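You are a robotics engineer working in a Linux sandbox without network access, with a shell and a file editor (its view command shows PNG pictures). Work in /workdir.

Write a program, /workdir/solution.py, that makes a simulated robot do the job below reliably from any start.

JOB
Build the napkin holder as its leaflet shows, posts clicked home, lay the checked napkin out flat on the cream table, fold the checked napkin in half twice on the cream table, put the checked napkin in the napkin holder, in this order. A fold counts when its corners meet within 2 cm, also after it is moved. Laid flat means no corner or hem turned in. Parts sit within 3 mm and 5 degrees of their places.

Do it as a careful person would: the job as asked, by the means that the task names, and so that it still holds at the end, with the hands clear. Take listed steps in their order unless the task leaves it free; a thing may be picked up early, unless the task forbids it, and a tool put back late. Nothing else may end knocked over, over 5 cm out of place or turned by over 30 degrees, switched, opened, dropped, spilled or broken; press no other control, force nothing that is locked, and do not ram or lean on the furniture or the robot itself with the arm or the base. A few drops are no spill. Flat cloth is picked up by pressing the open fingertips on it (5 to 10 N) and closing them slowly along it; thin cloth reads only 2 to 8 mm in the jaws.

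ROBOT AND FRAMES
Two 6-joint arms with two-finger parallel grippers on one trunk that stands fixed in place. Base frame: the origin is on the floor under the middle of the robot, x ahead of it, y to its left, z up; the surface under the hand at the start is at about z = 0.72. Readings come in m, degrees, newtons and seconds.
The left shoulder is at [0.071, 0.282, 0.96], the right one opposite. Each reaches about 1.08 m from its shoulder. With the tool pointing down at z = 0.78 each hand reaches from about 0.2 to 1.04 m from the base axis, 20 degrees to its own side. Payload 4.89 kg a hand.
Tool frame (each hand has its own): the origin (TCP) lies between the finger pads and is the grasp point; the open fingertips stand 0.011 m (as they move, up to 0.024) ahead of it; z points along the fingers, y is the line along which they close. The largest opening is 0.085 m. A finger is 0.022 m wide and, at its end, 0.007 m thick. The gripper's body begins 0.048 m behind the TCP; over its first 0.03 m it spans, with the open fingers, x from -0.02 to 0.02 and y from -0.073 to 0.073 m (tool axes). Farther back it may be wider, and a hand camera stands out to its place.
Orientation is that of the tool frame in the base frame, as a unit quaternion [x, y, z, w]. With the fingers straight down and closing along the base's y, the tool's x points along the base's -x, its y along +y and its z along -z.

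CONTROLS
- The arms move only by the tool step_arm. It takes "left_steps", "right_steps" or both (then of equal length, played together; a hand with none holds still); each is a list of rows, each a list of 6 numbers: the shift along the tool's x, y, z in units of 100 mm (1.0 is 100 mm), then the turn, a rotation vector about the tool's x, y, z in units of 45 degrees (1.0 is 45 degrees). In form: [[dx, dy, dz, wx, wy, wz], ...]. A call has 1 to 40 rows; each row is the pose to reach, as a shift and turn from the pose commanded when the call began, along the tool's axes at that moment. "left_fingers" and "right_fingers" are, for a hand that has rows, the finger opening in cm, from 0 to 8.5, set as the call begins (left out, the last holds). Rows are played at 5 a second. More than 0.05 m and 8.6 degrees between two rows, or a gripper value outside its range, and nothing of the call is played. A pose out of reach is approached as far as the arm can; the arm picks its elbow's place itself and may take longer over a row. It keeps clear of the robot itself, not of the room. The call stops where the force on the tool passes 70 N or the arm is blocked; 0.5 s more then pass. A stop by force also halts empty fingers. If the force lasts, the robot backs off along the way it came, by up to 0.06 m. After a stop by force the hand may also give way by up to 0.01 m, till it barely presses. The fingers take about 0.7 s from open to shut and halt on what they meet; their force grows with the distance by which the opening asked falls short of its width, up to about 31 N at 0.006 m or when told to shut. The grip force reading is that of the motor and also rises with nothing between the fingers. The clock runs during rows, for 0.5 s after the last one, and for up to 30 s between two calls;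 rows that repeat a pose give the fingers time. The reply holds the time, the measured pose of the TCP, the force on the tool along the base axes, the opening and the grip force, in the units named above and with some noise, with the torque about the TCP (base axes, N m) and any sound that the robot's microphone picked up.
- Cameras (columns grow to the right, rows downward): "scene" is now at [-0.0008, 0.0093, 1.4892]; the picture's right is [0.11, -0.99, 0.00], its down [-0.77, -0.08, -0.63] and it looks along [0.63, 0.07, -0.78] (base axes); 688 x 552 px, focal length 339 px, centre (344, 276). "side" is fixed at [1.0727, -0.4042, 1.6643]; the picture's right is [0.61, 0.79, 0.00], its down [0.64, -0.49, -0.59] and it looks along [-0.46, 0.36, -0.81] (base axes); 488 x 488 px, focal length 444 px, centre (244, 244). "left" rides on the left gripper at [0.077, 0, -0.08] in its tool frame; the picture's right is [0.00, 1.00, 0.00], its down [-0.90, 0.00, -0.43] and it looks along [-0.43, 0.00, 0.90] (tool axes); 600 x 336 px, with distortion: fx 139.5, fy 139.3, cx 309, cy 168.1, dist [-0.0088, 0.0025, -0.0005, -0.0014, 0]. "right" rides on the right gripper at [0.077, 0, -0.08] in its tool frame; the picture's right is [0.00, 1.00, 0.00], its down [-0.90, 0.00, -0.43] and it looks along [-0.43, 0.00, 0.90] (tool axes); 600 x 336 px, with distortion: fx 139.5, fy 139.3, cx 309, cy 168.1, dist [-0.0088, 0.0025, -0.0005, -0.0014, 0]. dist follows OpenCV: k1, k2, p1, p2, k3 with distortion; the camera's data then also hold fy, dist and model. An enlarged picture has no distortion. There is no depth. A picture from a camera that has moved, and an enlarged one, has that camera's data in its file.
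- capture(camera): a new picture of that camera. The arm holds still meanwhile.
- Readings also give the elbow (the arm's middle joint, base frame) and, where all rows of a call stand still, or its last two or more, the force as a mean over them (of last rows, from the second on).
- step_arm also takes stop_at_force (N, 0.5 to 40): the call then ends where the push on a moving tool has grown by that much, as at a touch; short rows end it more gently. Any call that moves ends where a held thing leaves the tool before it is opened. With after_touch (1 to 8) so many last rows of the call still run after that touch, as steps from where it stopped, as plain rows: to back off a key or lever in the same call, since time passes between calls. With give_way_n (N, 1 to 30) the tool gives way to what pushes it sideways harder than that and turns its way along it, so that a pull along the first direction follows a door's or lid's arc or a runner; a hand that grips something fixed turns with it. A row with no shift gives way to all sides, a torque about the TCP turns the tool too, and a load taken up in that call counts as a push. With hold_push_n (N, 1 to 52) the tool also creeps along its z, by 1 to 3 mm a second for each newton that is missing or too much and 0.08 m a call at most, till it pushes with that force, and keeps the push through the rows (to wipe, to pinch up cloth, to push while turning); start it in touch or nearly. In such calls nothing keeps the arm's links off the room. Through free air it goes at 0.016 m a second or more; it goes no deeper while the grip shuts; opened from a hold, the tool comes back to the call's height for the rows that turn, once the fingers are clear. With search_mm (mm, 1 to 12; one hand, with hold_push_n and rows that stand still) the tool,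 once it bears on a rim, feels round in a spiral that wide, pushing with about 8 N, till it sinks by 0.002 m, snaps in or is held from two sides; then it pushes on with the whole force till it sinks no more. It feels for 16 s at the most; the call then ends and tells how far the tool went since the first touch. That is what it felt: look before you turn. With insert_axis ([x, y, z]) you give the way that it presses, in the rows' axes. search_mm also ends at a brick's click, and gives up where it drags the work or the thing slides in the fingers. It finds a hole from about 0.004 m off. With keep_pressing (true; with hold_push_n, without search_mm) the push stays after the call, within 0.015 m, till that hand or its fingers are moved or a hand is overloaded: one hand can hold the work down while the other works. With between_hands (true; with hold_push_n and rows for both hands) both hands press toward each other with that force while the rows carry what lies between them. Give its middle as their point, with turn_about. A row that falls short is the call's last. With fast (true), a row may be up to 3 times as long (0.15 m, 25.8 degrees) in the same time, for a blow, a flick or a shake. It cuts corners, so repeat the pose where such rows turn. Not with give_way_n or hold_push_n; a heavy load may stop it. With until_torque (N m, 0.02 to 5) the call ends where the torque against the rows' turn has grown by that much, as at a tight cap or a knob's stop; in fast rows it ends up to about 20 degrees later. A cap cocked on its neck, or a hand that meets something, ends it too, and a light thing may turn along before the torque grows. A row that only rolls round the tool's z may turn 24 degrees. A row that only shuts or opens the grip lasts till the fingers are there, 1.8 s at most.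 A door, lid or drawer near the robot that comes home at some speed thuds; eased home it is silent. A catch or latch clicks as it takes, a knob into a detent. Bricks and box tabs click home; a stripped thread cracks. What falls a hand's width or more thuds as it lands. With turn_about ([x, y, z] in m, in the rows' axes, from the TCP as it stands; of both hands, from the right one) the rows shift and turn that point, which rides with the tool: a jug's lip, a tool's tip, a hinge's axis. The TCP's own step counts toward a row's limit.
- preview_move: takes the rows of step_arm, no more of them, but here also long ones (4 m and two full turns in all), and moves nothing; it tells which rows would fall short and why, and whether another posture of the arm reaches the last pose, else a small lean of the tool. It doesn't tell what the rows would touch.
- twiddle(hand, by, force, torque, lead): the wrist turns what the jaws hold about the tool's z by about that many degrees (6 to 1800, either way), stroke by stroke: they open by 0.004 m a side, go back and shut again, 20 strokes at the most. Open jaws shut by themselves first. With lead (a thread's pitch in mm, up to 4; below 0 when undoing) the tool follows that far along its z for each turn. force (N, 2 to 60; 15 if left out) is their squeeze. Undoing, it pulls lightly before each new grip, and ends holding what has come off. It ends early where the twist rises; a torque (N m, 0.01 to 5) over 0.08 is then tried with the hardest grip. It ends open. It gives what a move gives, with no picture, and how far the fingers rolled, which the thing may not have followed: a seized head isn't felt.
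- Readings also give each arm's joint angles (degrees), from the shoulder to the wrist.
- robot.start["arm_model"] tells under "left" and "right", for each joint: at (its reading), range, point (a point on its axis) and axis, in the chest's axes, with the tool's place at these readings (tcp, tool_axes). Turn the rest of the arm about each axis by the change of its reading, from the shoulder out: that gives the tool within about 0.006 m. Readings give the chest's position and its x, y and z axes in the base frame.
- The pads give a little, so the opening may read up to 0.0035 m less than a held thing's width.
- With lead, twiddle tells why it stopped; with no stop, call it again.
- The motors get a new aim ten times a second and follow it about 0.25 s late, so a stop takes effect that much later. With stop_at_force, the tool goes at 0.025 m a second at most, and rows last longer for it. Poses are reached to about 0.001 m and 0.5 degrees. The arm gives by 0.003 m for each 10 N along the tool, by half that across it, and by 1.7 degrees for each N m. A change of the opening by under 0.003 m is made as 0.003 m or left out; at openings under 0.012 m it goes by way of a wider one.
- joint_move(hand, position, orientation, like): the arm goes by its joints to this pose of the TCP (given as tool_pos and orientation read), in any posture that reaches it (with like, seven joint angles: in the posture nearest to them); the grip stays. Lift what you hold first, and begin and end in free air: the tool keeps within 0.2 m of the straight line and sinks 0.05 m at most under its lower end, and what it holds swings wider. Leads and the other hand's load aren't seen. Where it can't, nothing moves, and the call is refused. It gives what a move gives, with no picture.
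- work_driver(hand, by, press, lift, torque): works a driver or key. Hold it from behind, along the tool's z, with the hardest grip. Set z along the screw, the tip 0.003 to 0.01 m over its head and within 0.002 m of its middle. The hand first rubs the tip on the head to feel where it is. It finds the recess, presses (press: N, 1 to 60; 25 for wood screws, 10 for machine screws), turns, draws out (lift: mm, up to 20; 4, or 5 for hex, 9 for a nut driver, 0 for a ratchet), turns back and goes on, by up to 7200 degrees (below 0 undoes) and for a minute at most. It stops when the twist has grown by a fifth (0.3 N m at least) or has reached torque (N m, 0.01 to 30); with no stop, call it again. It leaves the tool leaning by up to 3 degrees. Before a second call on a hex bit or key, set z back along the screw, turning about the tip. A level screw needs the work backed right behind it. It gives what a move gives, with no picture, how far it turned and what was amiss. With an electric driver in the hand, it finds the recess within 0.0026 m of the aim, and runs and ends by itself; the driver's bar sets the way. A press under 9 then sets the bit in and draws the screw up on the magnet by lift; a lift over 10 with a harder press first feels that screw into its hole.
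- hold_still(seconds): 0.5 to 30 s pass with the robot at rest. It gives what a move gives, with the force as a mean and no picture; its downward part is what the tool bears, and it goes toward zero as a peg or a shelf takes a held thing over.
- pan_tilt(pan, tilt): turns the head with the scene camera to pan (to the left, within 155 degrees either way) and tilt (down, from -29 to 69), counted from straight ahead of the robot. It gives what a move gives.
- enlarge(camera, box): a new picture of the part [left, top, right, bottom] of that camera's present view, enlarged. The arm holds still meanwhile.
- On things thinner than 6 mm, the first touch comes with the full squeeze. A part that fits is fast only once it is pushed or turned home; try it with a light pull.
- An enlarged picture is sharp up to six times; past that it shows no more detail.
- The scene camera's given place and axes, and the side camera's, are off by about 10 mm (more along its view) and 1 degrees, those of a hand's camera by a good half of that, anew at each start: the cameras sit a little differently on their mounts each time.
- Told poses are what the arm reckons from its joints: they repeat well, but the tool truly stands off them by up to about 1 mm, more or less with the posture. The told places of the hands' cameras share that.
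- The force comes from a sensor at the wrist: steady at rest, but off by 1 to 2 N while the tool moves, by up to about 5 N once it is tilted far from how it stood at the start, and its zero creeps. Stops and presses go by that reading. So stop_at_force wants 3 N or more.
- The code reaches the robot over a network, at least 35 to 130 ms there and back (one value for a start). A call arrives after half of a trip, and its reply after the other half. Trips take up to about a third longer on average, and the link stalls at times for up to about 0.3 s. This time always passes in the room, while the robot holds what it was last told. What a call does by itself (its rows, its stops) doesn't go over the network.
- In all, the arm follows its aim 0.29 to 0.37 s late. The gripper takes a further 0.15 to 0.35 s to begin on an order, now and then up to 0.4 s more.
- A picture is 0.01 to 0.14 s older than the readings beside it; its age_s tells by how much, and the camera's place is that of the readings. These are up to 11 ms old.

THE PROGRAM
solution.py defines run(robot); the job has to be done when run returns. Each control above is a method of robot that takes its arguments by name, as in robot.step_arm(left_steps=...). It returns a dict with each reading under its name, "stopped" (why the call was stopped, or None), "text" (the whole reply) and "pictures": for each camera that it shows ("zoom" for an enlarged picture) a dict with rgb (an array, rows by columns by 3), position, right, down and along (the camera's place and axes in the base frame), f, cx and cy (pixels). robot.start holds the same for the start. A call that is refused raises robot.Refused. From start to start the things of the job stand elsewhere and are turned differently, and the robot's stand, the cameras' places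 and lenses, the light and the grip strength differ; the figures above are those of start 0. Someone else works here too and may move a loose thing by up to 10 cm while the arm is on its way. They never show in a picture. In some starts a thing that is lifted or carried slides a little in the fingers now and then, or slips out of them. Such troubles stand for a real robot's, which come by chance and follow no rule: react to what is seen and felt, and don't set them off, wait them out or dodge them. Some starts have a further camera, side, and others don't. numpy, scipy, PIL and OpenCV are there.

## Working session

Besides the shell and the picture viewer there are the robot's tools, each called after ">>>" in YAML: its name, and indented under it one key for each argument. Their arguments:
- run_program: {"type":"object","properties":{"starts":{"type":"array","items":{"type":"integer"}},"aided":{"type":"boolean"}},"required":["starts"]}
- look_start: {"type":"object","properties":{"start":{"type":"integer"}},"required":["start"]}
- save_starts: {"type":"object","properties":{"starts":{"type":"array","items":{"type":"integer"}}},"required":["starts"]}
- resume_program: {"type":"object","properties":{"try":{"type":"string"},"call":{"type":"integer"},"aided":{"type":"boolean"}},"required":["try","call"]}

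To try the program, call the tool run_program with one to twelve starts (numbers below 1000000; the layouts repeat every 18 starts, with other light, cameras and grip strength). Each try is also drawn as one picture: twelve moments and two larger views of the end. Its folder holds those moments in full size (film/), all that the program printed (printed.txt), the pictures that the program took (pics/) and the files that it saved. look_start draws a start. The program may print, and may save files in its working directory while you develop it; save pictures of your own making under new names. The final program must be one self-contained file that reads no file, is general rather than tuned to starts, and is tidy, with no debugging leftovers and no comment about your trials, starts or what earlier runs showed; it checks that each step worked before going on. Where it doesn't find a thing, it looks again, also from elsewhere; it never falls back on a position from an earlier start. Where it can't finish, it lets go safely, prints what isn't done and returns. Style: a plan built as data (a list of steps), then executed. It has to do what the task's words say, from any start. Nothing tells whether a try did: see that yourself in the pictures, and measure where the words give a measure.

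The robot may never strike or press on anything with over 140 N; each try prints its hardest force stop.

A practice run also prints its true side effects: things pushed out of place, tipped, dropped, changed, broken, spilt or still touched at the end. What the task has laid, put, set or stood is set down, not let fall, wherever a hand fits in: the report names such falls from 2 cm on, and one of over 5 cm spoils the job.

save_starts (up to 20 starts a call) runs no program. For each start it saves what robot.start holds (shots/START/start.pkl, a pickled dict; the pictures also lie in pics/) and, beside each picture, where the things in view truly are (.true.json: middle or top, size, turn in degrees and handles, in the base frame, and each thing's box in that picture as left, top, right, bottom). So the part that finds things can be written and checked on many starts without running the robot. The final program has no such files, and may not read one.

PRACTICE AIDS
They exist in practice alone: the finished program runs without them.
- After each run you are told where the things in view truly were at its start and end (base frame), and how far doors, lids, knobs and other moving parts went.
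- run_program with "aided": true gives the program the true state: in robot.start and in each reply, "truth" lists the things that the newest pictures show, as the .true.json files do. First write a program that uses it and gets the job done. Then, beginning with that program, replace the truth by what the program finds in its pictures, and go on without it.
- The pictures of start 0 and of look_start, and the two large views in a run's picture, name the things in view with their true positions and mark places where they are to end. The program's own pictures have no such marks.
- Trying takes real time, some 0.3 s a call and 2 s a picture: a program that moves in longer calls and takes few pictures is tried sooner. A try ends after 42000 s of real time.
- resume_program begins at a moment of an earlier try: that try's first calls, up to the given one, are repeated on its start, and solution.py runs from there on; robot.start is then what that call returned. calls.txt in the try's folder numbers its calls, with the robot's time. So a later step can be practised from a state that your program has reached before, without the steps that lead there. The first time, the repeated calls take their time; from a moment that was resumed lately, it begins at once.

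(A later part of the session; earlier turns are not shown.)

```bash
cd /workdir && cat src/fold.py src/main.py
```

```text
# ---------------------------------------------------------------- folding the napkin

FIRM, HALF, STRIPE = 14, 0.156, 0.0064
# Stops as (way from the middle of the folded napkin's place, height, share of the lean).
LANDING = ((-0.17, 0.188, 0), (-0.16, 0.15, 0), (-0.06, 0.109, 0), (0.026, 0.028, 0.57))
Manner = collections.namedtuple("Manner", "width stretch landing leaving")
HALVING = Manner(SIDE, 0.01, LANDING + ((0.057, 0.008, 1),), ((0.09, 0.022, 0.85), (0.082, 0.04, 0.3), (0.07, 0.04, 0)))
QUARTERING = Manner(SIDE / 2, 0.004, LANDING + ((0.057, 0.004, 1), (0.054, 0.008, 1)), ((0.045, 0.06, 0),))
Fold = collections.namedtuple("Fold", "cost holds tools spin way centre lean manner")


def line_pinches(bench, ends, acrosses, gaps=(0.012,)):
    """The ways for both hands to raise a small, even pleat at the two ends of a line."""
    return two_handed(bench, [Hold(end, across, STILL, 0.038) for end, across in zip(ends, acrosses)], gaps)


def swinging(bench, tools, place, spin, height, spread=0.0):
    """The stops that carry the hanging napkin to that place and turn it on the way."""
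    start = held_line(tools)[0]
    for share in np.linspace(0, 1, 2 + int(abs(spin) / 25))[:-1]:
        yield swung(bench, tools, start + share * (at_height(place, TABLE) - start) + UP * height, share * spin, spread=spread)


def fold_course(bench, plan, tools, spread=0.0):
    """The stops that hang the halves up, those that draw them onto the table, the front one underneath, and those
    that take the open fingers off them."""
    def along(path):
        return (swung(bench, tools, plan.centre + plan.way * s + UP * z, plan.spin, plan.way, plan.lean * leaned, spread)
                for s, z, leaned in path)

    lifting = swinging(bench, tools, plan.centre + plan.way * LANDING[0][0], plan.spin, LANDING[0][1], spread)
    return lifting, along(plan.manner.landing), along(plan.manner.leaving)


def best_fold(bench, starts, manner, sequel):
    """The cheapest fold that the arms can do, or None. `starts` holds (cost, holds, tools, front); `sequel` tells the cost
    of the step that follows a fold."""
    blocks, plans, known, best = bench.blocks(), [], {}, None
    for angle, x, y in itertools.product(range(0, 360, 30), (0, -0.04, -0.08, 0.05), (0, -0.05, 0.06, 0.12)):
        way, centre = direction(angle), bench.spot + vec(x, y, 0)
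        foot = rim_of(centre + way * LANDING[0][0], way, 0, manner.width)
        if min(clearance(bench, rim_of(centre, way, HALF + 0.01, manner.width), blocks[1:]), leeway(foot, blocks[1:])) > 0.01:
            for (cost, holds, tools, front), lean in itertools.product(starts, (35, 20)):
                spin = wrap(angle - heading(front))
                if abs(spin) < 115:
                    cost += 2 * norm(centre - bench.spot) + abs(spin) * manner.width / 33 + abs(wrap(angle, 90)) / 200 + (35 - lean) / 20
                    plans.append(Fold(cost, holds, tools, spin, way, centre, lean, manner))
    for plan in sorted(plans, key=lambda plan: plan.cost):
        if best is not None and plan.cost > best.cost - 0.1:
            break
        key = id(plan.centre)
        if plan.cost + known.get(key, 0) < (best.cost if best else np.inf) and passes(
                bench, plan.tools, itertools.chain(*fold_course(bench, plan, plan.tools)), blocks):
            if key not in known:
                known[key] = sequel(plan)
            if plan.cost + known[key] < (best.cost if best else np.inf):
                best = plan._replace(cost=plan.cost + known[key])
    return best


def first_fold(bench, napkin):
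    starts = []
    for k in range(2):
        a, b, c, d = np.roll(napkin.corners, -k, 0)
        ends = np.array([a + b, d + c]) / 2
        inward = unit(ends[1] - ends[0]) * 0.03
        for cost, holds, tools in line_pinches(bench, ends + (inward, -inward), (unit(b - a), unit(c - d)), (0.012, 0.07)):
            starts += [(0.5 * cost, holds, tools, np.cross(UP, inward) * sense) for sense in (1, -1)]

    def sequel(plan):
        pinches = line_pinches(bench, plan.centre + np.outer((1, -1), plan.way) * (HALF / 2 - 0.015), [np.cross(UP, plan.way)] * 2)
        return 2 * max(0.05, min((cost for cost, _, _ in pinches), default=np.inf) - 0.7)

    return best_fold(bench, starts, HALVING, sequel)


def second_starts(bench, napkin):
    middle, long, short = napkin.box()
    ends = np.array([np.mean([napkin.edge(middle + short * k, long * sense) for k in (-0.3, 0.3)], axis=0) for sense in (1, -1)])
    edges = np.array([napkin.edge(ends.mean(0), short * sense) for sense in (1, -1)])
    inward, across = unit(edges[1] - edges[0]) * 0.012, unit(ends[0] - ends[1])
    return [(0.7 * cost, holds, tools, np.cross(UP, inward) * sense)
            for cost, holds, tools in line_pinches(bench, edges + (inward, -inward), (across, across), (0.012, 0.045)) for sense in (1, -1)]


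def second_fold(bench, napkin):
    """The same grip has to take the napkin on into the holder."""
    def sequel(plan):
        *_, tools = fold_course(bench, plan, plan.tools)[2]
        return 0 if any(stowings(bench, [(0, None, tools, plan.way)])) else np.inf

    starts = [(plan.cost, *start[1:]) for start in second_starts(bench, napkin) for plan in itertools.islice(stowings(bench, [start]), 1)]
    return best_fold(bench, starts, QUARTERING, sequel)


def stripe_offset(view, point, across, along):
    """How far from the point, along `across`, the clearest white stripe lies, or None; it is looked at over the stretch `along`."""
    offsets = np.arange(-0.024, 0.0245, 0.001)
    places = point + np.outer(offsets, across)[:, None] + np.outer(np.linspace(0, 1, 15), along)
    profile = ndimage.gaussian_filter1d(np.median(view.sample(view.project(places), view.logs[..., 0]), axis=1), 1.5)
    ridge = profile[7:-7] - np.maximum(profile[:-14], profile[14:])
    weights = np.maximum(ridge - ridge.max() / 2, 0)
    return float(offsets[7:-7] @ weights / weights.sum()) if ridge.max() > 0.12 else None


def centred(bench, napkin, hand, tool, hold):
    """The tool pose moved along its closing line, so that the napkin's middle line lies midway between the fingers. That line
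    is the edge of the middle stripe which faces the white hem."""
    inward = unit(napkin.middle - hold.point)
    offset = stripe_offset(bench.eyes[hand].look(area(hold.point, 0.06, 0)), hold.point, hold.across, inward * 0.025)
    white = np.sign(napkin.paleness(hold.across) - napkin.paleness(-hold.across))
    note('centred', hand, offset, round(napkin.paleness(hold.across) - napkin.paleness(-hold.across), 2))
    return tool if offset is None else shifted(tool, hold.across * (offset + white * STRIPE / 2))


def take_fold(bench, napkin, plan):
    """Pinch all the napkin's layers as the plan says; tells the ways in which its open sides will face once it is turned."""
    if plan is None:
        raise Spoilt("the napkin does not lie as it should, or not within reach")
    holds, hems = plan.holds, bench.hems
    dbg_plan('fold', plan.tools)
    note('plan', round(plan.cost, 2), 'spin', round(plan.spin), 'way', round(heading(plan.way)), plan.lean)
    hover(bench, plan.tools, holds)
    check_unmoved(bench, "left", napkin)
    tools = {hand: centred(bench, napkin, hand, tool, holds[hand]) for hand, tool in plan.tools.items()}
    # Coming down on a slant, the fingertips lay the edge of the first fold over outward.
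    caught = pinch(bench, tools, holds, *(FIRM, -hems[0] * 0.008) if hems else (PUSH, STILL))
    dbg_hands(bench, 'shut', HANDS)
    if not caught:
        iron_out(bench, HANDS, napkin.middle)
        raise Trouble("the fingers did not catch the cloth")
    bench.hems = []
    return [turn(UP, plan.spin) @ hem for hem in hems]


def press_flat(bench, way):
    """Press the pleat under the fingertips down, which leans that way."""
    bench.rig.stay(HANDS, 1, fingers=0.004)
    tools = {hand: touching(at_height(apply(tool, UP * TIP), TABLE), tool[:3, :3]) for hand, tool in present(bench, HANDS).items()}
    press_on(bench, tools, PUSH, way * 0.008)
    move_hands(bench, [raised(present(bench, HANDS), 0.06)], 0.12)


def fold(bench, napkin, plan):
    """Pinch up the middle line, so that the halves hang together, draw them onto the table and open the fingers; tells the
    stops that lead on from there."""
    hems, tools = take_fold(bench, napkin, plan), present(bench, HANDS)
    carry(bench, [next(fold_course(bench, plan, tools)[0])], 0.12)
    lifting, landing, leaving = map(list, fold_course(bench, plan, tools, draw_taut(bench, plan.manner.stretch)))
    dbg_hands(bench, 'hang', HANDS[:1 + len(hems)])
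    bench.napkin, bench.trail = plan.centre, -plan.way
    carry(bench, lifting[1:] + landing, 0.1)
    dbg_hands(bench, 'down', HANDS[:1])
    release(bench, 0.022)
    dbg_hands(bench, 'loose', HANDS[:1 + len(hems)])
    bench.hems = hems + [-plan.way]
    return leaving


def halved(bench, napkin):
    return len(bench.hems) == 1 and napkin.measures(SIDE, SIDE / 2, OVER)


def see_half(bench):
    napkin = last_seen(bench)
    if not halved(bench, napkin):
        raise Spoilt("the halves do not meet")
    return napkin


OVER = 0.04


def fold_once(bench):
    napkin = last_seen(bench)
    plan = first_fold(bench, napkin) if napkin.flat else None
    move_hands(bench, fold(bench, napkin, plan), 0.1)
    press_flat(bench, plan.way)
    lift_off(bench, HANDS)
    bench.seen = see_half(bench)


def fold_again(bench):
    """The open fingers stay about the fold, ready to take it on to the holder."""
    napkin = see_half(bench)
    bench.onward = fold(bench, napkin, second_fold(bench, napkin))
    bench.rig.stay(HANDS, 10)


# ---------------------------------------------------------------- putting it away

# Stops as (way from the holder's middle, height, lean).
OVER_WALL = ((-0.165, 0.22, 0), (-0.165, 0.175, 0), (-0.1, 0.16, 10), (-0.03, 0.112, 20))
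INTO_HOLDER = ((0.022, 0.064, 20), (0.052, 0.036, 12), (0.066, 0.022, 4))
OUT_OF_HOLDER = ((0.07, 0.034, 2), (0.076, 0.066, 0), (0.076, 0.14, 0))
Stowing = collections.namedtuple("Stowing", "cost tools spin way shift")


def stow_course(bench, plan):
    """The stops that hang the folded napkin up before the holder, those that draw it over its side, which bends its end back,
    those that lay it down, and those that take the open fingers off it."""
    def along(path):
        return (swung(bench, plan.tools, middle + plan.way * s + UP * z, plan.spin, plan.way, lean, slack=30) for s, z, lean in path)

    middle = at_height(bench.holder[:3, 3], TABLE)
    lifting = swinging(bench, plan.tools, middle + plan.way * OVER_WALL[0][0], plan.spin, OVER_WALL[0][1])
    return itertools.chain(lifting, along(OVER_WALL[:1])), along(OVER_WALL[1:]), along(INTO_HOLDER), along(OUT_OF_HOLDER)


def with_holder_slid(bench, shift):
    imagined = copy.copy(bench)
    imagined.holder = shifted(bench.holder, shift)
    return imagined


def stowings(bench, starts, shifts=(STILL,)):
    """The ways, cheapest first, to take the napkin from one of the starts into the holder, slid by one of the shifts."""
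    plans = []
    for (cost, _, tools, front), k, shift in itertools.product(starts, range(4), shifts):
        way = direction(heading(bench.holder[:3, 0]) + 90 * k)
        stretch = max(norm((bench.holder[:3, 3] + shift + way * 0.07 - bench.rig.arms[hand].root)[:2]) for hand in tools)
        # Other things may lie close behind the holder and to its right.
        spin, crowded = wrap(heading(way) - heading(front)), max(0, way[1], -way[0])
        if abs(spin) < 115:
            cost += abs(spin) / 200 + 1.5 * crowded + 0.15 * np.count_nonzero(shift) + norm(shift) + 6 * max(0, stretch - 0.91)
            plans.append(Stowing(cost, tools, spin, way, shift))
    for plan in sorted(plans, key=lambda plan: plan.cost):
        imagined = with_holder_slid(bench, plan.shift)
        if passes(imagined, plan.tools, itertools.chain(*stow_course(imagined, plan)), imagined.blocks()):
            yield plan


def holder_shifts(bench, napkin):
    """The ways to slide the holder toward the robot's middle that keep it on the table and off the napkin."""
    yield STILL
    for x, y in itertools.product((0, -0.04, -0.08, -0.11), (0.06, 0.12, 0.17, 0.22, 0.27)):
        imagined = with_holder_slid(bench, vec(x, y, 0))
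        plate = rim_of(imagined.holder[:3, 3], imagined.holder[:3, 0], *SLAB.half[:2] * 2)
        if min(inside(bench.table, plate).min() + 0.02, leeway(plate, bench.fixtures()[1:])) > 0.003 \
                and not on_holder(imagined, napkin.rim, 0.03).any():
            yield vec(x, y, 0)


def best_shift(bench, napkin):
    """How the holder is to be slid so that the halved napkin can be folded and taken on into it, or None."""
    plans = stowings(bench, second_starts(bench, napkin), list(holder_shifts(bench, napkin)))
    return next((plan.shift for plan in plans if second_fold(with_holder_slid(bench, plan.shift), napkin)), None)


def fetch_holder(bench):
    """Turn the halved napkin lengthwise, so that the hands work side by side, and slide the holder to where both reach it."""
    napkin = see_half(bench)
    askew = wrap(heading(napkin.box()[1]), 180)
    shift = best_shift(bench, napkin) if abs(askew) < 25 else None
    if shift is None:
        turn_napkin(bench, napkin, pivot(bench), -askew)
        napkin = see_half(bench)
        shift = best_shift(bench, napkin)
    note('plan fetch', shift)
    if shift is None:
        raise Spoilt("the hands cannot take the napkin from there to the holder")
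    for seat, way in ((NEAR_SLAT, AHEAD), (LEFT_SLAT, LEFT)):
        if shift @ way:
            pull_holder(bench, seat, shift * way)
    if not shift.any():
        check_holder(bench)
    bench.seen = napkin


def stowed(bench, napkin):
    return napkin.measures(SIDE / 2, SIDE / 2, OVER) and on_holder(bench, napkin.rim, -0.015).all()


def put_away(bench):
    """Shut the fingers on the last fold again and lay the napkin in the holder."""
    rising, hems, bench.onward = bench.onward, bench.hems, None
    plan = rising and next(stowings(bench, [(0, None, rising[-1], -hems[-1])]), None)
    note('plan', plan and (round(plan.cost, 2), round(plan.spin), round(heading(plan.way))))
    if not plan or not shut(bench, HANDS):
        raise Spoilt("the fingers have lost the fold")
    dbg_hands(bench, 'shut', HANDS)
    lifting, crossing, landing, leaving = map(list, stow_course(bench, plan))
    bench.hems = []
    carry(bench, rising + lifting, 0.1)
    dbg_hands(bench, 'hang', HANDS[:1])
    track_holder(copy.copy(bench), [bench.eyes["right"].look(holder_box(bench))])
    carry(bench, crossing, 0.1)
    bench.napkin = at_height(bench.holder[:3, 3], TABLE)
    carry(bench, landing, 0.025, stop_at_force=15)
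    dbg_hands(bench, 'in', HANDS)
    release(bench, 0.022)
    move_hands(bench, leaving, 0.1)
    bench.hems = [turn(UP, plan.spin) @ hem for hem in hems]
    lift_off(bench, HANDS)
    if not stowed(bench, see_napkin(bench)):
        raise Spoilt("the napkin does not lie neatly in the holder")
    dbg_corner(bench)
    dbg_again()


# ---------------------------------------------------------------- the plan

Step = collections.namedtuple("Step", "name action arguments recovery attempts")


def recover_napkin(bench):
    bench.seen = bench.onward = None
    free_hands(bench)


FRESH_START = Step("slide the holder aside", clear_spot, (), recover_napkin, 4)
PLAN = [
    Step("find the base and its parts", get_bearings, (), None, 3),
    Step("click the far left post home", fit_part, (("post", 0),), sort_out_parts, 6),
    Step("click the far right post home", fit_part, (("post", 3),), sort_out_parts, 6),
    Step("click the near left post home", fit_part, (("post", 1),), sort_out_parts, 6),
    Step("click the near right post home", fit_part, (("post", 2),), sort_out_parts, 6),
    Step("slide the left slat in", fit_part, (LEFT_SLAT,), sort_out_parts, 6),
    Step("slide the right slat in", fit_part, (RIGHT_SLAT,), sort_out_parts, 6),
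    Step("slide the near slat in", fit_part, (NEAR_SLAT,), sort_out_parts, 6),
    Step("slide the far slat in", fit_part, (FAR_SLAT,), sort_out_parts, 6),
    Step("find room for the napkin", choose_spot, (), None, 3),
    FRESH_START,
    Step("lay the napkin out flat", lay_flat, (), recover_napkin, 2),
    Step("fold the napkin in half", fold_once, (), recover_napkin, 10),
    Step("bring the holder near", fetch_holder, (), recover_napkin, 10),
    Step("fold the napkin in half again", fold_again, (), recover_napkin, 10),
    Step("put the napkin in the holder", put_away, (), recover_napkin, 8),
    Step("take the hands away", draw_back, (HANDS,), None, 2),
]


def work_through(bench, mishaps):
    """Carry the plan out, with new attempts where a step fails; tells the steps that are not done."""
    failures, index, recovery = collections.Counter(), 0, None
    while index < len(PLAN):
        step = PLAN[index]
        try:
            if recovery is not None:
                recovery(bench)
            note('STEP', step.name, round(time.time() - T0))
            step.action(bench, *step.arguments)
            index, recovery = index + 1, None
        except mishaps as trouble:
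            print(f"{step.name}: {trouble}")
            note('TROUBLE', trouble)
            failures[step.name] += 1
            index, recovery = PLAN.index(FRESH_START) if isinstance(trouble, Spoilt) else index, step.recovery
            if failures[step.name] >= step.attempts:
                break
    return PLAN[index:]


def run(robot):
    bench, mishaps = Bench(robot), (Trouble, robot.Refused)
    try:
        undone = work_through(bench, mishaps)
    except TimeUp:
        return print('TIME UP')
    for let_go_of in (put_back, free_hands) if undone else ():
        try:
            let_go_of(bench)
        except mishaps as trouble:
            print(f"letting go: {trouble}")
    print("Not done: " + "; ".join(step.name for step in undone) if undone else "Done.")
```

```bash
cd /workdir && cat src/hands.py src/dev.py
```

```text
# ---------------------------------------------------------------- hands on cloth

PUSH, STILL = 6, np.zeros(3)
NARROW, IRON, WIDE, TWO_LAYERS = 0.014, 0.07, 0.084, 0.00225
# Two fingertips, `bite` apart along `across`, press on the cloth about `point` and go to the opening `end` while the hand
# moves by `drag`. A `single` hold is to take only the uppermost of several layers.
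Hold = collections.namedtuple("Hold", "point across drag bite end single", defaults=(0.008, False))


def look_down(bench, middle, distance, half=None):
    """A picture from as straight above the place as either hand's camera can get."""
    options, blocks = [], bench.blocks()
    for hand, yaw, lean in itertools.product(HANDS, (0, 90, -90, 170, -170), range(0, 60, 10)):
        root = bench.rig.arms[hand].root
        axes = turn(direction(heading(middle - root) - 90), lean) @ facing(yaw)
        tool = bench.eyes[hand].aim(middle, distance, axes, 0.07)
        if bench.room(hand, tool, 0.085, blocks) > 0.02:
            options.append((lean + abs(yaw) / 40 + 3 * norm(middle - root), hand, tool))
    if not options:
        raise Trouble("no camera gets over that place")
    _, hand, tool = min(options, key=lambda option: option[0])
    bench.take_over(hand)
    bench.travel(hand, tool, fingers=0.085)
    return bench.eyes[hand].look(None if half is None else area(middle, half, 0))


def on_holder(bench, points, margin=0.0):
    return np.abs(apply(np.linalg.inv(bench.holder), points)[..., :2]).max(-1) < SLAB.half[0] + margin


def ground(bench, point):
    """The point on what bears the cloth there: the holder's plate or the table."""
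    return at_height(point, PLATE_TOP if on_holder(bench, point) else TABLE)


def see_napkin(bench):
    """The napkin's outline; where it is not all in view, the camera follows it or searches."""
    places = [bench.spot + LEFT * y for y in (0, 0.3, -0.3, -0.6)]
    middle = places[1] if bench.napkin is None else bench.napkin
    distance, half = (0.42, 0.15) if len(bench.hems) == 2 else (0.46, 0.255)

    def allowed(points):
        hidden = (points[..., 0] > bench.back + 0.01) & (points[..., 1] < bench.back_end - 0.03)
        return (inside(bench.table, points) > -0.02) & ~hidden

    for _ in range(7):
        view = look_down(bench, middle, distance, half)
        napkin, whole = trace(view, ground(bench, middle), allowed)
        dbg_cloth(bench, view, napkin, whole)
        if whole and norm(napkin.middle - middle) < 0.12:
            bench.napkin = at_height(napkin.middle, TABLE)
            return napkin
        if napkin is None and not places:
            break
        middle = places.pop(0) if napkin is None else at_height(napkin.middle, TABLE)
        distance = min(distance + 0.04, 0.56)
        half = 0.55 * distance
    raise Trouble("the napkin does not show")


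def last_seen(bench):
    napkin, bench.seen = bench.seen or see_napkin(bench), None
    return napkin


def leaning(way, degrees):
    """The turn that swings the fingertips back against that way."""
    return turn(direction(heading(way) + 90), degrees)


def fingertips(bench, hand):
    return apply(bench.rig.tool(hand), UP * tip_reach(bench.rig.opening(hand)))


def present(bench, hands):
    return {hand: bench.rig.tool(hand) for hand in hands}


def raised(tools, height, aside=STILL):
    return {hand: shifted(tool, UP * height + aside) for hand, tool in tools.items()}


def dragged(tools, holds):
    return {hand: shifted(tool, holds[hand].drag) for hand, tool in tools.items()}


def reaching(bench, hand, point, axes, most=60):
    """Like touching, with the tool swung out of these axes as little as the arm needs, by `most` degrees at most."""
    arm, tools = bench.rig.arms[hand], []
    pivot = direction(heading(point - arm.root) - 90)
    for swing in (swing for swing in (0, 10, -10, 20, -20, 30, 40, 50, 60) if swing <= most):
        tools.append(touching(point, turn(pivot, swing) @ axes))
        if arm.margin(tools[-1]) > 10:
            return tools[-1]
    return max(tools, key=arm.margin)


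def contacts(bench, hand, hold):
    """The poses, cheapest first with their cost, that put both fingertips down for that hold."""
    found, arm, blocks = [], bench.rig.arms[hand], bench.blocks()[1:]
    for side, tilt in itertools.product((90, -90), (0, 8, -8, 15, -15, 28, -28, 40, -40)):
        axes = facing(heading(hold.across) + side, tilt)
        tool = touching(ground(bench, hold.point - axes[:, 0] * 0.011 * np.sign(tilt)), axes, hold.bite)
        room = min(bench.room(hand, shifted(tool, shift + UP * 0.005), max(hold.bite, 0.06), blocks)
                   for shift in (STILL, UP * 0.1, hold.drag * 1.3, hold.drag + UP * 0.1)[:4 if hold.drag.any() else 2])
        if room > 0.002:
            found.append((abs(tilt) / 20 + (arm.yaw(tool) / 250) ** 2 + max(0, 12 - arm.margin(tool)) / 8 + 20 * max(0, 0.02 - room), tool))
    return sorted(found, key=lambda contact: contact[0])


def takes(bench, holds, gap=0.012):
    """The cheapest ways, as (cost, tools), in which one hand or both can take their holds and stay that far apart."""
    found = {}
    choices = itertools.product(*(contacts(bench, hand, hold)[:14] for hand, hold in holds.items()))
    for cost, choice in sorted(((sum(cost for cost, _ in choice), choice) for choice in choices), key=lambda item: item[0]):
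        tools = {hand: tool for hand, (_, tool) in zip(holds, choice)}
        sides = tuple(tool[:3, 1] @ holds[hand].across > 0 for hand, tool in tools.items())
        if sides not in found and (len(tools) == 1 or min(apart(bench, tools), apart(bench, dragged(tools, holds))) > gap):
            found[sides] = cost, tools
    return list(found.values())


def either_hand(first, second):
    """The ways to share two holds between the hands without crossing the arms much."""
    return [dict(zip(HANDS, pair)) for pair in ((first, second), (second, first)) if unit(pair[0].point - pair[1].point)[1] > -0.28]


def two_handed(bench, holds, gaps=(0.012,)):
    """The ways for both hands to take the two holds with those gaps between them, as (cost, holds, tools)."""
    return list({cost: (cost, pair, tools) for pair in either_hand(*holds) for gap in gaps
                 for cost, tools in takes(bench, pair, gap)}.values())


def shared_out(bench, holds):
    """Deals the holds out in turns, as (holds, tools): to both hands at once where they stay well apart and do not pull
    against each other."""
    while holds:
        first, holds = holds[0], holds[1:]
        shares = [{hand: first} for hand in HANDS] + [pair for hold in holds if unit(first.drag) @ unit(hold.drag) > -0.5
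                                                      for pair in either_hand(first, hold)]
        turns = [(cost + (len(share) == 1) * (0.8 + 0.5 * all(tool[2, 3] > TABLE + 0.2 for tool in present(bench, share).values())),
                  share, tools) for share in shares for cost, tools in takes(bench, share, 0.05)[:1]]
        if turns:
            _, share, tools = min(turns, key=lambda option: option[0])
            holds = [hold for hold in holds if not any(hold is taken for taken in share.values())]
            yield share, tools


def passes(bench, start, stops, blocks):
    """Can the hands go on from the start through the stops, each a pose by hand, without winding a wrist round?"""
    arms, legs = bench.rig.arms, []
    for stop in stops:
        for hand, tool in stop.items():
            if arms[hand].margin(tool) < 6 or abs(arms[hand].yaw(tool) - arms[hand].yaw(start[hand])) > 100 \
                    or norm((tool[:3, 3] - arms[hand].root)[:2]) < 0.235:
                return False
            if bench.room(hand, tool, 0.02, blocks[1:] if apply(tool, UP * TIP)[2] < TABLE + 0.02 else blocks) < 0.001:
                return False
            legs.append((hand, start[hand], tool))
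        if len(stop) == 2 and apart(bench, stop) < 0.004:
            return False
        start = stop
    return all(bench.room(hand, arms[hand].line(begin, end)[0](0.5), 0.02, blocks[1:]) > 0 for hand, begin, end in legs)


def held_line(tools):
    """The middle, on the table, between the shut fingertips, and the way from there to those of the first hand."""
    tips = [at_height(apply(tool, UP * TIP), TABLE) for tool in tools.values()]
    return (tips[0] + tips[-1]) / 2, (tips[0] - tips[-1]) / 2


def swung(bench, tools, place, spin, way=AHEAD, lean=0.0, spread=0.0, slack=20):
    """The hands moved as one to that place: turned about the vertical by `spin`, leaned, and each by `spread` farther
    from the other. Where an arm needs it, its hand swings out of that lean by up to `slack`."""
    half = held_line(tools)[1]
    half = turn(UP, spin) @ (half + unit(half) * spread)
    return {hand: reaching(bench, hand, place + half * SIDES[hand], leaning(way, lean) @ turn(UP, spin) @ tool[:3, :3], slack)
            for hand, tool in tools.items()}


def move_hands(bench, stops, speed, **options):
    """Move through the stops, each a tool pose by hand."""
    return bench.rig.follow({hand: [stop[hand] for stop in stops] for hand in stops[0]}, speed=speed, **options)


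def glide(bench, stops, speed, **options):
    """Move through the stops and make sure that the hands arrive."""
    reply = move_hands(bench, stops, speed, **options)
    if reply["stopped"] or any(norm(bench.rig.place(hand) - tool[:3, 3]) > 0.01 for hand, tool in stops[-1].items()):
        raise Trouble(f"the hands did not get there: {reply['stopped']}")


def hover(bench, tools, holds):
    """Bring one hand or both to 0.1 m over these poses; two hands come in together, each from its own side."""
    rig, blocks, above = bench.rig, bench.blocks(), raised(tools, 0.1)
    if len(tools) == 1:
        hand, = tools
        bench.take_over(hand)
        return bench.travel(hand, above[hand], fingers=holds[hand].bite)
    for hand in sorted(HANDS, key=lambda hand: SIDES[hand] * rig.place(hand)[1]):
        aside = (shifted(above[hand], (LEFT * SIDES[hand] + UP / 3) * y) for y in (0.12, 0.08, 0.04))
        bench.travel(hand, next((tool for tool in aside if bench.room(hand, tool, 0.06, blocks) > 0.005), above[hand]),
                     fingers=holds[hand].bite)
    glide(bench, [above], 0.15)


def check_unmoved(bench, hand, napkin):
    """Make sure, from close by, that the napkin still lies as it was seen."""
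    view, rim = bench.eyes[hand].look(napkin.rim), napkin.rim[::5]
    rim = rim[np.linalg.norm(rim - fingertips(bench, hand), axis=1) < 0.22]
    inward = np.array([unit(napkin.middle - point) for point in rim])
    within, beyond = blueness(view, rim + inward * 0.018), blueness(view, rim - inward * 0.022)
    wrong = np.sum(within < 0.1) + np.sum(beyond > 0.35)
    note('unmoved', wrong, np.isfinite(within).sum())
    if wrong > 0.25 * np.isfinite(within).sum() + 2:
        raise Trouble("the napkin is no longer where it was")


def press_on(bench, tools, push, slant=STILL):
    """Lower the fingertips to these poses, moving by `slant` as they come down, till they press on the cloth."""
    glide(bench, [raised(tools, 0.025, -slant)], 0.12)
    move_hands(bench, [raised(tools, 0.002)], 0.025, stop_at_force=6)
    bench.rig.stay(list(tools), 4, hold_push_n=push)


def holding(bench, hand):
    return 0.0002 < bench.rig.opening(hand) < 0.018


def shut(bench, hands):
    """Shut the fingers, anew if they stay slack; tells whether all hold cloth."""
    rig, weak, bench.pinches = bench.rig, list(hands), sorted({*bench.pinches, *hands})
    for openings in ((0,), (0,), (0.006, 0)):
        for opening in openings if weak else ():
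            rig.stay(weak, 4, fingers=opening)
        weak = [hand for hand in hands if rig.state[hand + "_gripper_force"] < 14]
        note('weak', [(rig.opening(hand), rig.state[hand + '_gripper_force']) for hand in weak]) if weak else 0
    note('pinch', [(rig.opening(hand), rig.state[hand + '_gripper_force']) for hand in hands])
    return all(holding(bench, hand) for hand in hands)


def pinch(bench, tools, holds, push, slant=STILL):
    """Gather the cloth into a pleat, take the weight off the fingertips and shut them; tells whether all have caught it."""
    rig = bench.rig
    press_on(bench, tools, push, slant)
    longest, bench.pinches = max(norm(hold.drag) for hold in holds.values()), sorted({*bench.pinches, *tools})
    if move_hands(bench, [dragged(present(bench, tools), holds)], max(longest / 4, 0.001),
                  rest=1 if longest else 4, fingers=min(hold.end for hold in holds.values()), hold_push_n=push)["stopped"]:
        raise Trouble("the fingers met something hard while they shut")
    rig.follow({hand: [shifted(rig.tool(hand), UP * 0.00065 * max(rig.force(hand)[2] - 1.5, push - 2))] for hand in tools})
    return shut(bench, tools)


def ironing(tool, middle):
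    """How a hand moves while it opens, so that the finger nearer to the napkin's middle stays where it is."""
    across = unit(at_height(tool[:3, 1], 0))
    return across * np.clip(2 * across @ unit(apply(tool, UP * TIP) - middle), -1, 1) * (IRON / 2 + 0.002)


def withdrawn(tools):
    return {hand: shifted(tool, UP * 0.05 - tool[:3, 2] * 0.03) for hand, tool in tools.items()}


def iron_out(bench, hands, middle):
    """Open these pinches on the table, so that the fingers smooth the gathered cloth away from its middle where there is room."""
    blocks, ends = bench.blocks()[1:], {}
    bench.rig.stay(hands, 5, hold_push_n=PUSH)
    for hand, tool in present(bench, hands).items():
        end = shifted(tool, ironing(tool, middle))
        ends[hand] = end if bench.room(hand, end, IRON, blocks) > 0 else tool
    longest = max(norm(end[:3, 3] - bench.rig.place(hand)) for hand, end in ends.items())
    move_hands(bench, [ends], max(0.005, longest / 2), rest=2, fingers=IRON, hold_push_n=PUSH)
    bench.pinches = [hand for hand in bench.pinches if hand not in hands]
    move_hands(bench, [raised(present(bench, hands), 0.015), withdrawn(present(bench, hands))], 0.12)


def release(bench, opening):
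    bench.rig.stay(bench.pinches, 4, fingers=opening)
    bench.pinches = []


def carry(bench, stops, speed, **options):
    """Move the cloth through the stops."""
    glide(bench, stops, speed, **options)
    if not all(holding(bench, hand) for hand in stops[0]):
        raise Trouble("the cloth has slipped from the fingers")


def draw_taut(bench, most):
    """Move the hands apart, each by `most` at most, till the cloth pulls; tells how far each is to stay out."""
    before = held_line(present(bench, HANDS))[1]
    bench.rig.follow({hand: [shifted(bench.rig.tool(hand), unit(before) * side * most)] for hand, side in SIDES.items()},
                     speed=0.025, stop_at_force=3)
    after = held_line(present(bench, HANDS))[1]
    note('span', round(2 * norm(before), 3), round(2 * norm(after), 3))
    return max(0.0, norm(after) - norm(before) - 0.003)


def lift_off(bench, hands):
    """Raise the hands well clear, so that no cloth stays caught on a finger; arms that lie close together draw apart."""
    rig, blocks, ends = bench.rig, bench.blocks(), {}
    close = apart(bench, present(bench, HANDS)) < 0.08
    for hand in HANDS if close else hands:
        home, rise = unit(at_height(rig.arms[hand].root - rig.place(hand), 0)), max(0, TABLE + 0.24 - rig.place(hand)[2])
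        options = [shifted(rig.tool(hand), UP * rise + home * back + LEFT * SIDES[hand] * 0.08 * close)
                   for back in (0.06 * close, 0.1, 0.18, 0, -0.05)]
        ends[hand] = max(options, key=lambda tool: min(bench.room(hand, tool, WIDE, blocks), 0.01))
    move_hands(bench, [ends], 0.15)


def draw_back(bench, hands):
    for hand in hands:
        if bench.rig.place(hand)[2] < TABLE + 0.1:
            move_hands(bench, [withdrawn(present(bench, [hand]))], 0.1)
    if hands:
        lift_off(bench, hands)
    for hand in hands:
        bench.park(hand)


def lay_down(bench, hands):
    """Let the cloth that hangs from these hands sink onto the free spot."""
    tools = present(bench, hands)
    middle, half = held_line(tools)
    height = max(0.25, max(fingertips(bench, hand)[2] for hand in hands) - TABLE)
    bench.napkin, bench.trail = bench.spot, None
    for place in (middle + UP * height, bench.spot + UP * height, bench.spot + UP * 0.03):
        move_hands(bench, [{hand: reaching(bench, hand, place + half * SIDES[hand], facing(bench.rig.arms[hand].yaw(tool)))
                            for hand, tool in tools.items()}], 0.15)


def free_hands(bench):
    """Lay down whatever cloth the hands still hold, let go and draw the hands back."""
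    laden = [hand for hand in bench.pinches if holding(bench, hand)]
    if any(fingertips(bench, hand)[2] > TABLE + 0.06 for hand in laden):
        draw_back(bench, [hand for hand in HANDS if hand not in laden])
        lay_down(bench, laden)
    if bench.pinches:
        release(bench, 0.035)
    draw_back(bench, HANDS)
import os, time, pickle
np.set_printoptions(precision=4, suppress=True, linewidth=150)
START = int(os.getcwd().split('start')[-1].split('_')[0]) if 'start' in os.getcwd() else -1
T0 = time.time()
_call = Rig.call
def _logged(self, name, **k):
    r = _call(self, name, **k)
    self.n = getattr(self, 'n', 0) + 1
    extra = [l for l in r['text'].split('\n') if not l.startswith(('t:', 'left_', 'right_', 'chest', 'head', 'left j', 'right j')) and 'times; it has' not in l]
    with open('log.txt', 'a') as f:
        f.write(f"#{self.n} t={self.state['t']} real={time.time()-T0:.0f} {name} " + str({a: (len(b) if a.endswith('_steps') else b) for a, b in k.items()}) + ''.join(
            f" | {h[0]} {self.state[h+'_tool_pos']} F{self.state[h+'_ft_force']} o={self.state[h+'_opening']} g={self.state[h+'_gripper_force']}" for h in HANDS if h + '_steps' in k) + ' ' + ' / '.join(extra) + '\n')
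    return r
Rig.call = _logged
def note(*a):
    with open('log.txt', 'a') as f:
        print('   >>', *a, file=f)
def truth(rig, name):
    return [t for t in rig.state.get('truth', []) if t['name'] == name]
def snap(rig, cam, p, rad, tag):
    "dev picture about world point p"
    if cam in HANDS:
        c = dict(f=139.5, cx=309, cy=168); d = apply(np.linalg.inv(rig.tool(cam)), p) - vec(.077, 0, -.08)
        v = vec(d[1], d @ vec(-.903, 0, -.43), d @ vec(-.43, 0, .903)); W, H = 600, 336
    else:
        if not hasattr(rig, 'sc') or rig.sc[0] != rig.state['head pan, tilt']:
            rig.sc = rig.state['head pan, tilt'], rig.call('capture', camera='scene')['pictures']['scene']
        c = rig.sc[1]; d = p - c['position']; v = vec(d @ c['right'], d @ c['down'], d @ c['along']); H, W = c['rgb'].shape[:2]
    u = c['cx'] + c['f'] * v[0] / v[2]; w = c['cy'] + c['f'] * v[1] / v[2]; r = c['f'] * rad / v[2]
    rx = min(r * W / H, W / 2); r = min(r, H / 2); u = np.clip(u, rx, W - rx); w = np.clip(w, r, H - r)
    pic = rig.call('enlarge', camera=cam, box=[int(u - rx), int(w - r), int(u + rx), int(w + r)])['pictures']['zoom']
    cv2.imwrite(f's{rig.n:03d}_{tag}.png', pic['rgb'][:, :, ::-1])
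    return pic
def dbg(view, tag, *things):
    global DBG
    DBG = globals().get('DBG', 0) + 1
    k = 2 if tag == 'stock' else 1
    im = cv2.resize(view.rgb, None, fx=k, fy=k, interpolation=cv2.INTER_CUBIC)
    for shape, frame in things:
        for p in visible_edges(view, shape, frame, [t for t in things if t[0] is not shape])[1]:
            cv2.circle(im, (int((p[0] * k + (k - 1) / 2) * 8), int((p[1] * k + (k - 1) / 2) * 8)), 5, (0, 255, 0), -1, cv2.LINE_AA, 3)
    cv2.imwrite(f'd{DBG:03d}_{tag}.jpg', im[:, :, ::-1])
    pickle.dump((dict(rgb=view.rgb, told=view.told, frame=view.frame, f=view.f, centre=view.centre, white=view.white, fingers=[(s.boxes, f) for s, f in view.fingers]), [(s.boxes, f) for s, f in things]), open(f'd{DBG:03d}_{tag}.pkl', 'wb'))
    note('pic', DBG, tag)
LAST = {}
def _px(napkin, p):
    c = napkin.plan.cells(p); return int((napkin.plan.count - c[1]) * 2), int((napkin.plan.count - c[0]) * 2)
def dbg_cloth(bench, view, napkin, whole):
    global DBG
    DBG = globals().get('DBG', 0) + 1
    t = truth(bench.rig, 'checked napkin'); t = t[0] if t else None
    pickle.dump((dict(rgb=view.rgb, told=view.told, frame=view.frame, f=view.f, centre=view.centre, white=view.white, fingers=[(s.boxes, f) for s, f in view.fingers]), []), open(f'd{DBG:03d}_cloth.pkl', 'wb'))
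    pickle.dump(dict(truth=t, table=bench.table, holder=bench.holder, spot=bench.spot, trail=bench.trail, back=(bench.back, bench.back_end), middle=None if napkin is None else napkin.middle, call=bench.rig.n, fitted=list(bench.fitted), eyes={h: (e.mount, e.trim, e.white, e.lens.f, e.lens.centre) for h, e in bench.eyes.items()}, more={k: v for k, v in vars(bench).items() if k not in ('rig', 'eyes', 'fitted', 'loose', 'load', 'rounds', 'seen')}), open(f'd{DBG:03d}_state.pk', 'wb'))
    if napkin is None:
        cv2.imwrite(f'c{DBG:03d}.jpg', view.rgb[:, :, ::-1]); return note('pic', DBG, 'no napkin')
    im = np.nan_to_num(napkin.plan.draw(view, view.rgb.astype(np.float32)))[::-1, ::-1, ::-1].astype(np.uint8)
    im = cv2.resize(im, None, fx=2, fy=2, interpolation=cv2.INTER_CUBIC)
    for p in napkin.rim[::3]: cv2.circle(im, _px(napkin, p), 1, (0, 255, 255), -1)
    sq = napkin.share > 0.6
    if sq: cv2.polylines(im, [np.array([_px(napkin, p) for p in napkin.corners])], True, (0, 160, 0), 1)
    for k, p in enumerate(t['own_corners'] if t else []): cv2.circle(im, _px(napkin, np.array(p)), 5, (0, 0, 255), 2); cv2.putText(im, str(k), _px(napkin, np.array(p) + (0.01, 0, 0)), 0, 0.6, (0, 0, 255), 2)
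    _, a, b = napkin.box()
    text = f"#{bench.rig.n} a={napkin.share:.3f} box={norm(a):.3f}x{norm(b):.3f}" + (f" gap={max(g[0] for g in napkin.gaps()):.3f}" if sq else '') + (f" open={t['lies_open']} top={t['top_z']}" if t else '')
    u, v = _px(napkin, napkin.middle); u, v = np.clip(u, 270, 630), np.clip(v, 270, 630)
    LAST.update(im=im, napkin=napkin, name=f'c{DBG:03d}.jpg', crop=(slice(v - 270, v + 270), slice(u - 270, u + 270)))
    cv2.putText(im, text, (u - 268, v + 262), 0, 0.48, (0, 0, 0), 3); cv2.putText(im, text, (u - 268, v + 262), 0, 0.48, (255, 255, 255), 1)
    cv2.imwrite(LAST['name'], im[LAST['crop']])
    c = np.array(t['own_corners']) if t else None
    note('cloth', DBG, text, '' if whole else 'CUT', '' if t is None else f"d={[round(1000 * norm(c[i] - c[j])) for i, j in ((0, 1), (1, 2), (2, 3), (3, 0), (0, 2), (1, 3))]} z={(1000 * (c[:, 2] - TABLE)).round().astype(int).tolist()}")
def dbg_plan(tag, tools):
    for hand, T in tools.items():
        p = apply(T, UP * 0.02); y = T[:3, 1] * (0.008 if tag == 'sweep' else 0.028)
        if LAST and LAST['napkin'] is not None:
            cv2.line(LAST['im'], _px(LAST['napkin'], p - y), _px(LAST['napkin'], p + y), (255, 0, 255) if hand == 'left' else (0, 255, 0), 3)
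            cv2.imwrite(LAST['name'], LAST['im'][LAST['crop']])
    note(tag, [(h[0], T[:2, 3].round(3).tolist(), round(swing_and_yaw(T[:3, :3])[1]), round(np.degrees(np.arccos(min(1, -T[2, 2]))))) for h, T in tools.items()])
def dbg_map(free):
    cv2.imwrite('map.png', cv2.resize(free[::-1, ::-1].astype(np.uint8) * 255, None, fx=2, fy=2, interpolation=cv2.INTER_NEAREST))
def dbg_hands(bench, tag, hands, box=(195, 90, 425, 280)):
    if not DETAIL: return
    for h in hands:
        pic = bench.rig.call('enlarge', camera=h, box=list(box))['pictures']['zoom']
        cv2.imwrite(f's{bench.rig.n:03d}{h[0]}_{tag}.jpg', pic['rgb'][:, 60:-60, ::-1])
        t = truth(bench.rig, 'checked napkin')
        if t:
            c = np.array(t[0]['own_corners']); k = apply(np.linalg.inv(bench.rig.tool(h)), c) * 1000
            note(tag, 'o', bench.rig.opening(h), ((c - (0, 0, TABLE)) * 1000).round().astype(int).tolist(), 'd', [round(1000 * norm(c[i] - c[j])) for i, j in ((0, 1), (1, 2), (2, 3), (3, 0), (0, 2), (1, 3))], 'tool', k[np.linalg.norm(k, axis=1) < 50].round().astype(int).tolist())
DETAIL = True
def dbg_cap():
    if time.time() - T0 > CAP: raise TimeUp()
class TimeUp(Exception): pass

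CAP = 3600
def dbg_hang(bench):
    if not DETAIL: return
    rig = bench.rig; p = (rig.place('left') + rig.place('right')) / 2 - UP * 0.17
    if 'side' in rig.robot.start['pictures']:
        c = rig.robot.start['pictures']['side']; d = p - c['position']; v = vec(d @ c['right'], d @ c['down'], d @ c['along'])
        r = c['f'] * 0.3 / v[2]; u, w = (np.clip(c[k] + c['f'] * v[i] / v[2], r, 488 - r) for i, k in enumerate(('cx', 'cy')))
        pic = rig.call('enlarge', camera='side', box=[int(u - r), int(w - r), int(u + r), int(w + r)])['pictures']['zoom']
        cv2.imwrite(f's{rig.n:03d}s_hang.jpg', pic['rgb'][:, :, ::-1])
    try: snap(rig, 'scene', p, 0.25, 'hang')
    except Exception as e: note('snap', e)
RNG = np.random.default_rng(START + 1)
def variant(name, options):
    choice = options[RNG.integers(len(options))]
    note('variant', name, choice)
    return choice
def dbg_round(plan):
    dbg_plan('round', plan.tools)
    grasp, L = plan.grasp, plan.landing
    note('plan', {CONE: 'cone', TRIANGLE: 'tri', SQUARE: 'sq'}[grasp.shape], round(plan.cost, 2), round(grasp.cost, 2), '', 'scrape' * L.scraped, ''.join('d' if norm(h.drag) else 'b' for h in grasp.holds.values()), 'push', 6, 'spin', round(plan.spin), 'way', round(heading(L.way)), 'run', round(L.run - grasp.shape.length / 2, 2), L.centre[:2])
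AGAIN = True
def dbg_again():
    note('FINISHED', round(time.time() - T0))
    if AGAIN and time.time() - T0 < CAP - 500: raise Spoilt('once more')
def dbg_even(bench, napkin, holds):
    if not DETAIL or len(bench.hems) > 1: return
    out = []
    for h, hold in holds.items():
        view = bench.eyes[h].look(area(hold.point, 0.1, 0)); p = at_height(fingertips(bench, h), TABLE + 0.003); inw = unit(at_height(napkin.middle - p, 0))
        d = [stripe_offset(view, p + hold.across * s * (CHECK - hold.bite / 2), hold.across * s, inw * 0.012) for s in (1, -1)]
        out.append([None if x is None else round(1000 * x, 1) for x in d])
    note('even', out, 'across', hold.across[:2].round(2))
def dbg_parallax(bench, napkin):
    if not DETAIL: return
    global DBG
    for y in (0.2, -0.2):
        m = at_height(napkin.middle, TABLE); look_down(bench, m + LEFT * y, 0.42)
        h = min(HANDS, key=lambda h: norm(bench.rig.place(h) - m - LEFT * y)); view = bench.eyes[h].look(area(m, 0.22, 0)); DBG += 1
        pickle.dump((dict(rgb=view.rgb, told=view.told, frame=view.frame, f=view.f, centre=view.centre, white=view.white, fingers=[(s.boxes, f) for s, f in view.fingers]), []), open(f'd{DBG:03d}_par.pkl', 'wb'))

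def dbg_corner(bench):
    global DBG
    if not DETAIL: return
    n = LAST['napkin']; out = unit(sum(bench.hems)); tip = n.tip(out).place
    for k, (d, off) in enumerate(((0.3, 0), (0.27, 0.1))):
        look_down(bench, tip + out * off, d); h = min(HANDS, key=lambda h: norm(bench.rig.place(h) - tip))
        view = bench.eyes[h].look(area(tip - out * 0.03, 0.06, 0)); DBG += 1
        cv2.imwrite(f'k{DBG:03d}.png', view.rgb[:, :, ::-1])
        pickle.dump((dict(rgb=view.rgb, told=view.told, frame=view.frame, f=view.f, centre=view.centre, white=view.white, fingers=[(s.boxes, f) for s, f in view.fingers]), []), open(f'd{DBG:03d}_corner.pkl', 'wb'))

def _safe(f):
    def g(*a, **k):
        try: return f(*a, **k)
        except Exception as e: note('DEBUGFAIL', f.__name__, repr(e)[:150])
    return g
dbg_corner, dbg_even, dbg_parallax, dbg, dbg_cloth, dbg_plan, dbg_hands, dbg_hang, dbg_round, dbg_map = map(_safe, (dbg_corner, dbg_even, dbg_parallax, dbg, dbg_cloth, dbg_plan, dbg_hands, dbg_hang, dbg_round, dbg_map))
```

```bash
cd /workdir && python3 rs.py 065 v | cut -c1-400; python3 rs.py 064 v | cut -c1-400; cat rs.py
```

```text
20 c:50 t:47>45/0 db:81>84/69 dd:98>99/9 c:43 t:48>49/0 bd:77>80/57 dd
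21 c:38 t:44>44/0 bd! bb! bd:44>44/0 bd:41 c:45 t:42 t:42>40/0 c:25 c:36 t:48>46/0 bd
22 c:18>17/0 c:32 c:48 t:46 db:82 dd! c:32 c:44 t:48 bd:84>85/40 dd:93>93/25 dd:99>100/9
23 c:45 c:47 t:52>43/0 c:42 t:48>49/0 bd:92>78/104 dd~! c:32 c:34 c! c! c! c:40 c:37 c! c! c! c
24 c:36 t:50>53/0 db~:92>92/27 dd:97>99/10 c! c:40 t:46>47/0 bd:51 bd
25 c:27 c:28 c! c:28 c:30 t:48>46/0 c:51 t:47>41/0 bd:68 dd:89>91/48 dd:93>98/20 dd:78>68/93 t
26 c:32 c:32 t:49>49/0 bd:86 dd:90>92/50 dd:101>101/8 dd:84>82/62 dd:98>101/6
27 c:42 t:48>45/0 db:95>100/11 c! c:47 t:50>46/0 db:81
28 c:38 t:45>44/0 db:95>100/5 c:40 t:53>53/0 bd
29 c:38 t:53>50/0 db:98>99/10 c:46 c:37 c! c! c! c:34 c! c! c! c
30 c:41 t:48 db:98>100/12 c:52 t:48 db:93>101/4
31 c:46 t:50>49/0 bd:74>77/88 dd:94>100/13 c! c! c:25 c:42 t:46
('<.8', '', 'dd', '') 1 fail 1 after [] bestgap []
('<.8', '', 'dd', 'scr') 3 fail 1 after [89, 94] bestgap [13, 33]
('<.93', '', 'dd', 'scr') 8 fail 1 after [90, 93, 93, 97, 98, 98, 101] bestgap [6, 8, 9, 10, 16, 25, 43]
('good', '', 'dd', 'scr') 3 fail 0 after [78, 84, 99] bestgap [9, 62, 64]
('tri', '', 'bb', 'scr') 1 fail 1 after [] bestgap []
('tri', '', 'bd', '') 1 fail 0 after [92] bestgap [25]
('tri', '', 'bd', 'scr') 21 fail 4 after [41, 44, 51, 68, 74, 77, 81, 81, 82, 84, 86, 92, 93, 95, 95, 98, 98] bestgap [4, 5, 10, 11, 11, 36, 36, 40, 56, 64, 81, 84, 88, 93, 1000, 1000, 1000]
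08 c:35 t:45>44/0 bd! bb:93>96/19
09 c:29 t:42>42/0 bd:81>82/48 dd:89>90/51 dd:98>99/9
10 c:44 t:46>46/0 db:91>92/32 dd:92>92/29 dd:92>93/35 dd:98>99/26 dd
11 c:44 t:50>47/0 db:89>95/15 dd:96>98/12
12 c:32 c:44 t:48>47/0 db:45 db:44 c:42 t:49>48/0 bd:93>100/8
13 c:40 t:50>48/0 db:100>101/7 dd! dd! dd! dd:44 c
14 c:33 t:46 db! bb:48 c:30 t:42 bd! bb! bd! bb:85 dd:95>99/7
15 c:39 t:51 bd~:96>98/11 c
16 c:43 t:45>44/0 bd:78 dd:96>101/5 dd:49 c:34 c:27 c! c!
17 c:42 t:49 db~:90 dd~! c:40 c:39 c! c! t:56 db~:94>99/5 dd~! dd~!
18 c:28 c:45 t:49>48/0 db:84>80/82 dd:88>88/39 dd:88>89/33 dd:91>92/21 dd:91>89/44 dd
19 c:52 t:47>46/0 db! bb:90>100/10
('<.8', '', 'dd', 'scr') 1 fail 0 after [96] bestgap [5]
('<.93', '', 'dd', '') 1 fail 1 after [] bestgap []
('<.93', '', 'dd', 'scr') 11 fail 1 after [88, 88, 89, 91, 91, 92, 92, 95, 98, 98] bestgap [7, 9, 21, 22, 25, 27, 27, 30, 33, 42]
('good', '', 'dd', 'scr') 2 fail 1 after [96] bestgap [12]
('tri', '', 'bb', 'scr') 5 fail 1 after [48, 85, 90, 93] bestgap [10, 13, 59, 1000]
('tri', '', 'bd', '') 3 fail 0 after [90, 94, 96] bestgap [5, 11, 31]
('tri', '', 'bd', 'scr') 14 fail 5 after [44, 45, 78, 81, 84, 89, 91, 93, 100] bestgap [7, 8, 15, 26, 46, 64, 70, 1000, 1000]
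('tri', '', 'dd', '') 2 fail 2 after [] bestgap []
('tri', '', 'dd', 'scr') 5 fail 3 after [44, 49] bestgap [1000, 1000]
"""round statistics: rs.py RUN [v]"""
import sys,re,glob,collections,numpy as np
def rounds(d):
    out=[]; cur=None; last=None; stage=''
    for l in open(d+'/log.txt'):
        if l.startswith('#'): real=int(re.search(r'real=(\d+)',l)[1]); continue
        l=l[6:].strip()
        if l.startswith('STEP'): stage=l; cur=None
        m=re.match(r'plan (cone|tri|sq) (\S+) (\S+) (flip)? ?(scrape)? ?(\w+) push (\d+) spin (\S+) way (\S+) run (\S+)',l)
        if m: cur=dict(shape=m[1],flip=bool(m[4]),scrape=bool(m[5]),holds=m[6],push=int(m[7]),spin=int(m[8]),way=int(m[9]),run=float(m[10]),before=last,after=[],trouble=None,real=real,dir=d); out.append(cur)
        m=re.match(r'cloth (\d+) #(\d+) a=(\S+) box=(\S+)( gap=(\S+))?',l)
        if m:
            last=dict(n=int(m[1]),call=int(m[2]),a=float(m[3]),gap=float(m[6]) if m[6] else None,line=l)
            if cur: cur['after'].append(last)
        if l.startswith('pinch') and cur: cur['pinch']=[x[0] for x in eval(l[6:])]
        if l.startswith('span') and cur: cur['span']=[float(x) for x in l.split()[1:]]
        if l.startswith('TROUBLE') and cur and not cur['after']: cur['trouble']=l[8:]
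    return out
if __name__=='__main__':
    A=[]
    for d in sorted(glob.glob(f'runs/{sys.argv[1]}_*')):
        R=rounds(d); A+=R
        if len(sys.argv)>2: print(d[-2:],' '.join((r['shape'][0] if r['shape']!='sq' else ('F' if r['flip'] else '')+r['holds']+('' if r['scrape'] else '~'))+('!' if r['trouble'] else '')+(f":{100*r['after'][0]['a']:.0f}"+(f">{100*r['after'][-1]['a']:.0f}/{1000*(r['after'][-1]['gap'] or 0):.0f}" if len(r['after'])>1 else '') if r['after'] and not r['trouble'] else '') for r in R))
    G=collections.defaultdict(list)
    for r in A:
        if r['shape']=='sq' and r['before']:
            b=r['before']['a']; G[('tri' if b<.62 else '<.8' if b<.8 else '<.93' if b<.93 else 'good','flip' if r['flip'] else '',''.join(sorted(r['holds'])),'scr' if r['scrape'] else '')].append(r)
    for k,v in sorted(G.items()):
        ok=[r for r in v if not r['trouble'] and r['after']]
        print(k,len(v),'fail',len(v)-len(ok),'after',sorted(round(100*r['after'][0]['a']) for r in ok),'bestgap',sorted(round(1000*min(a['gap'] or 1 for a in r['after'])) for r in ok))
```

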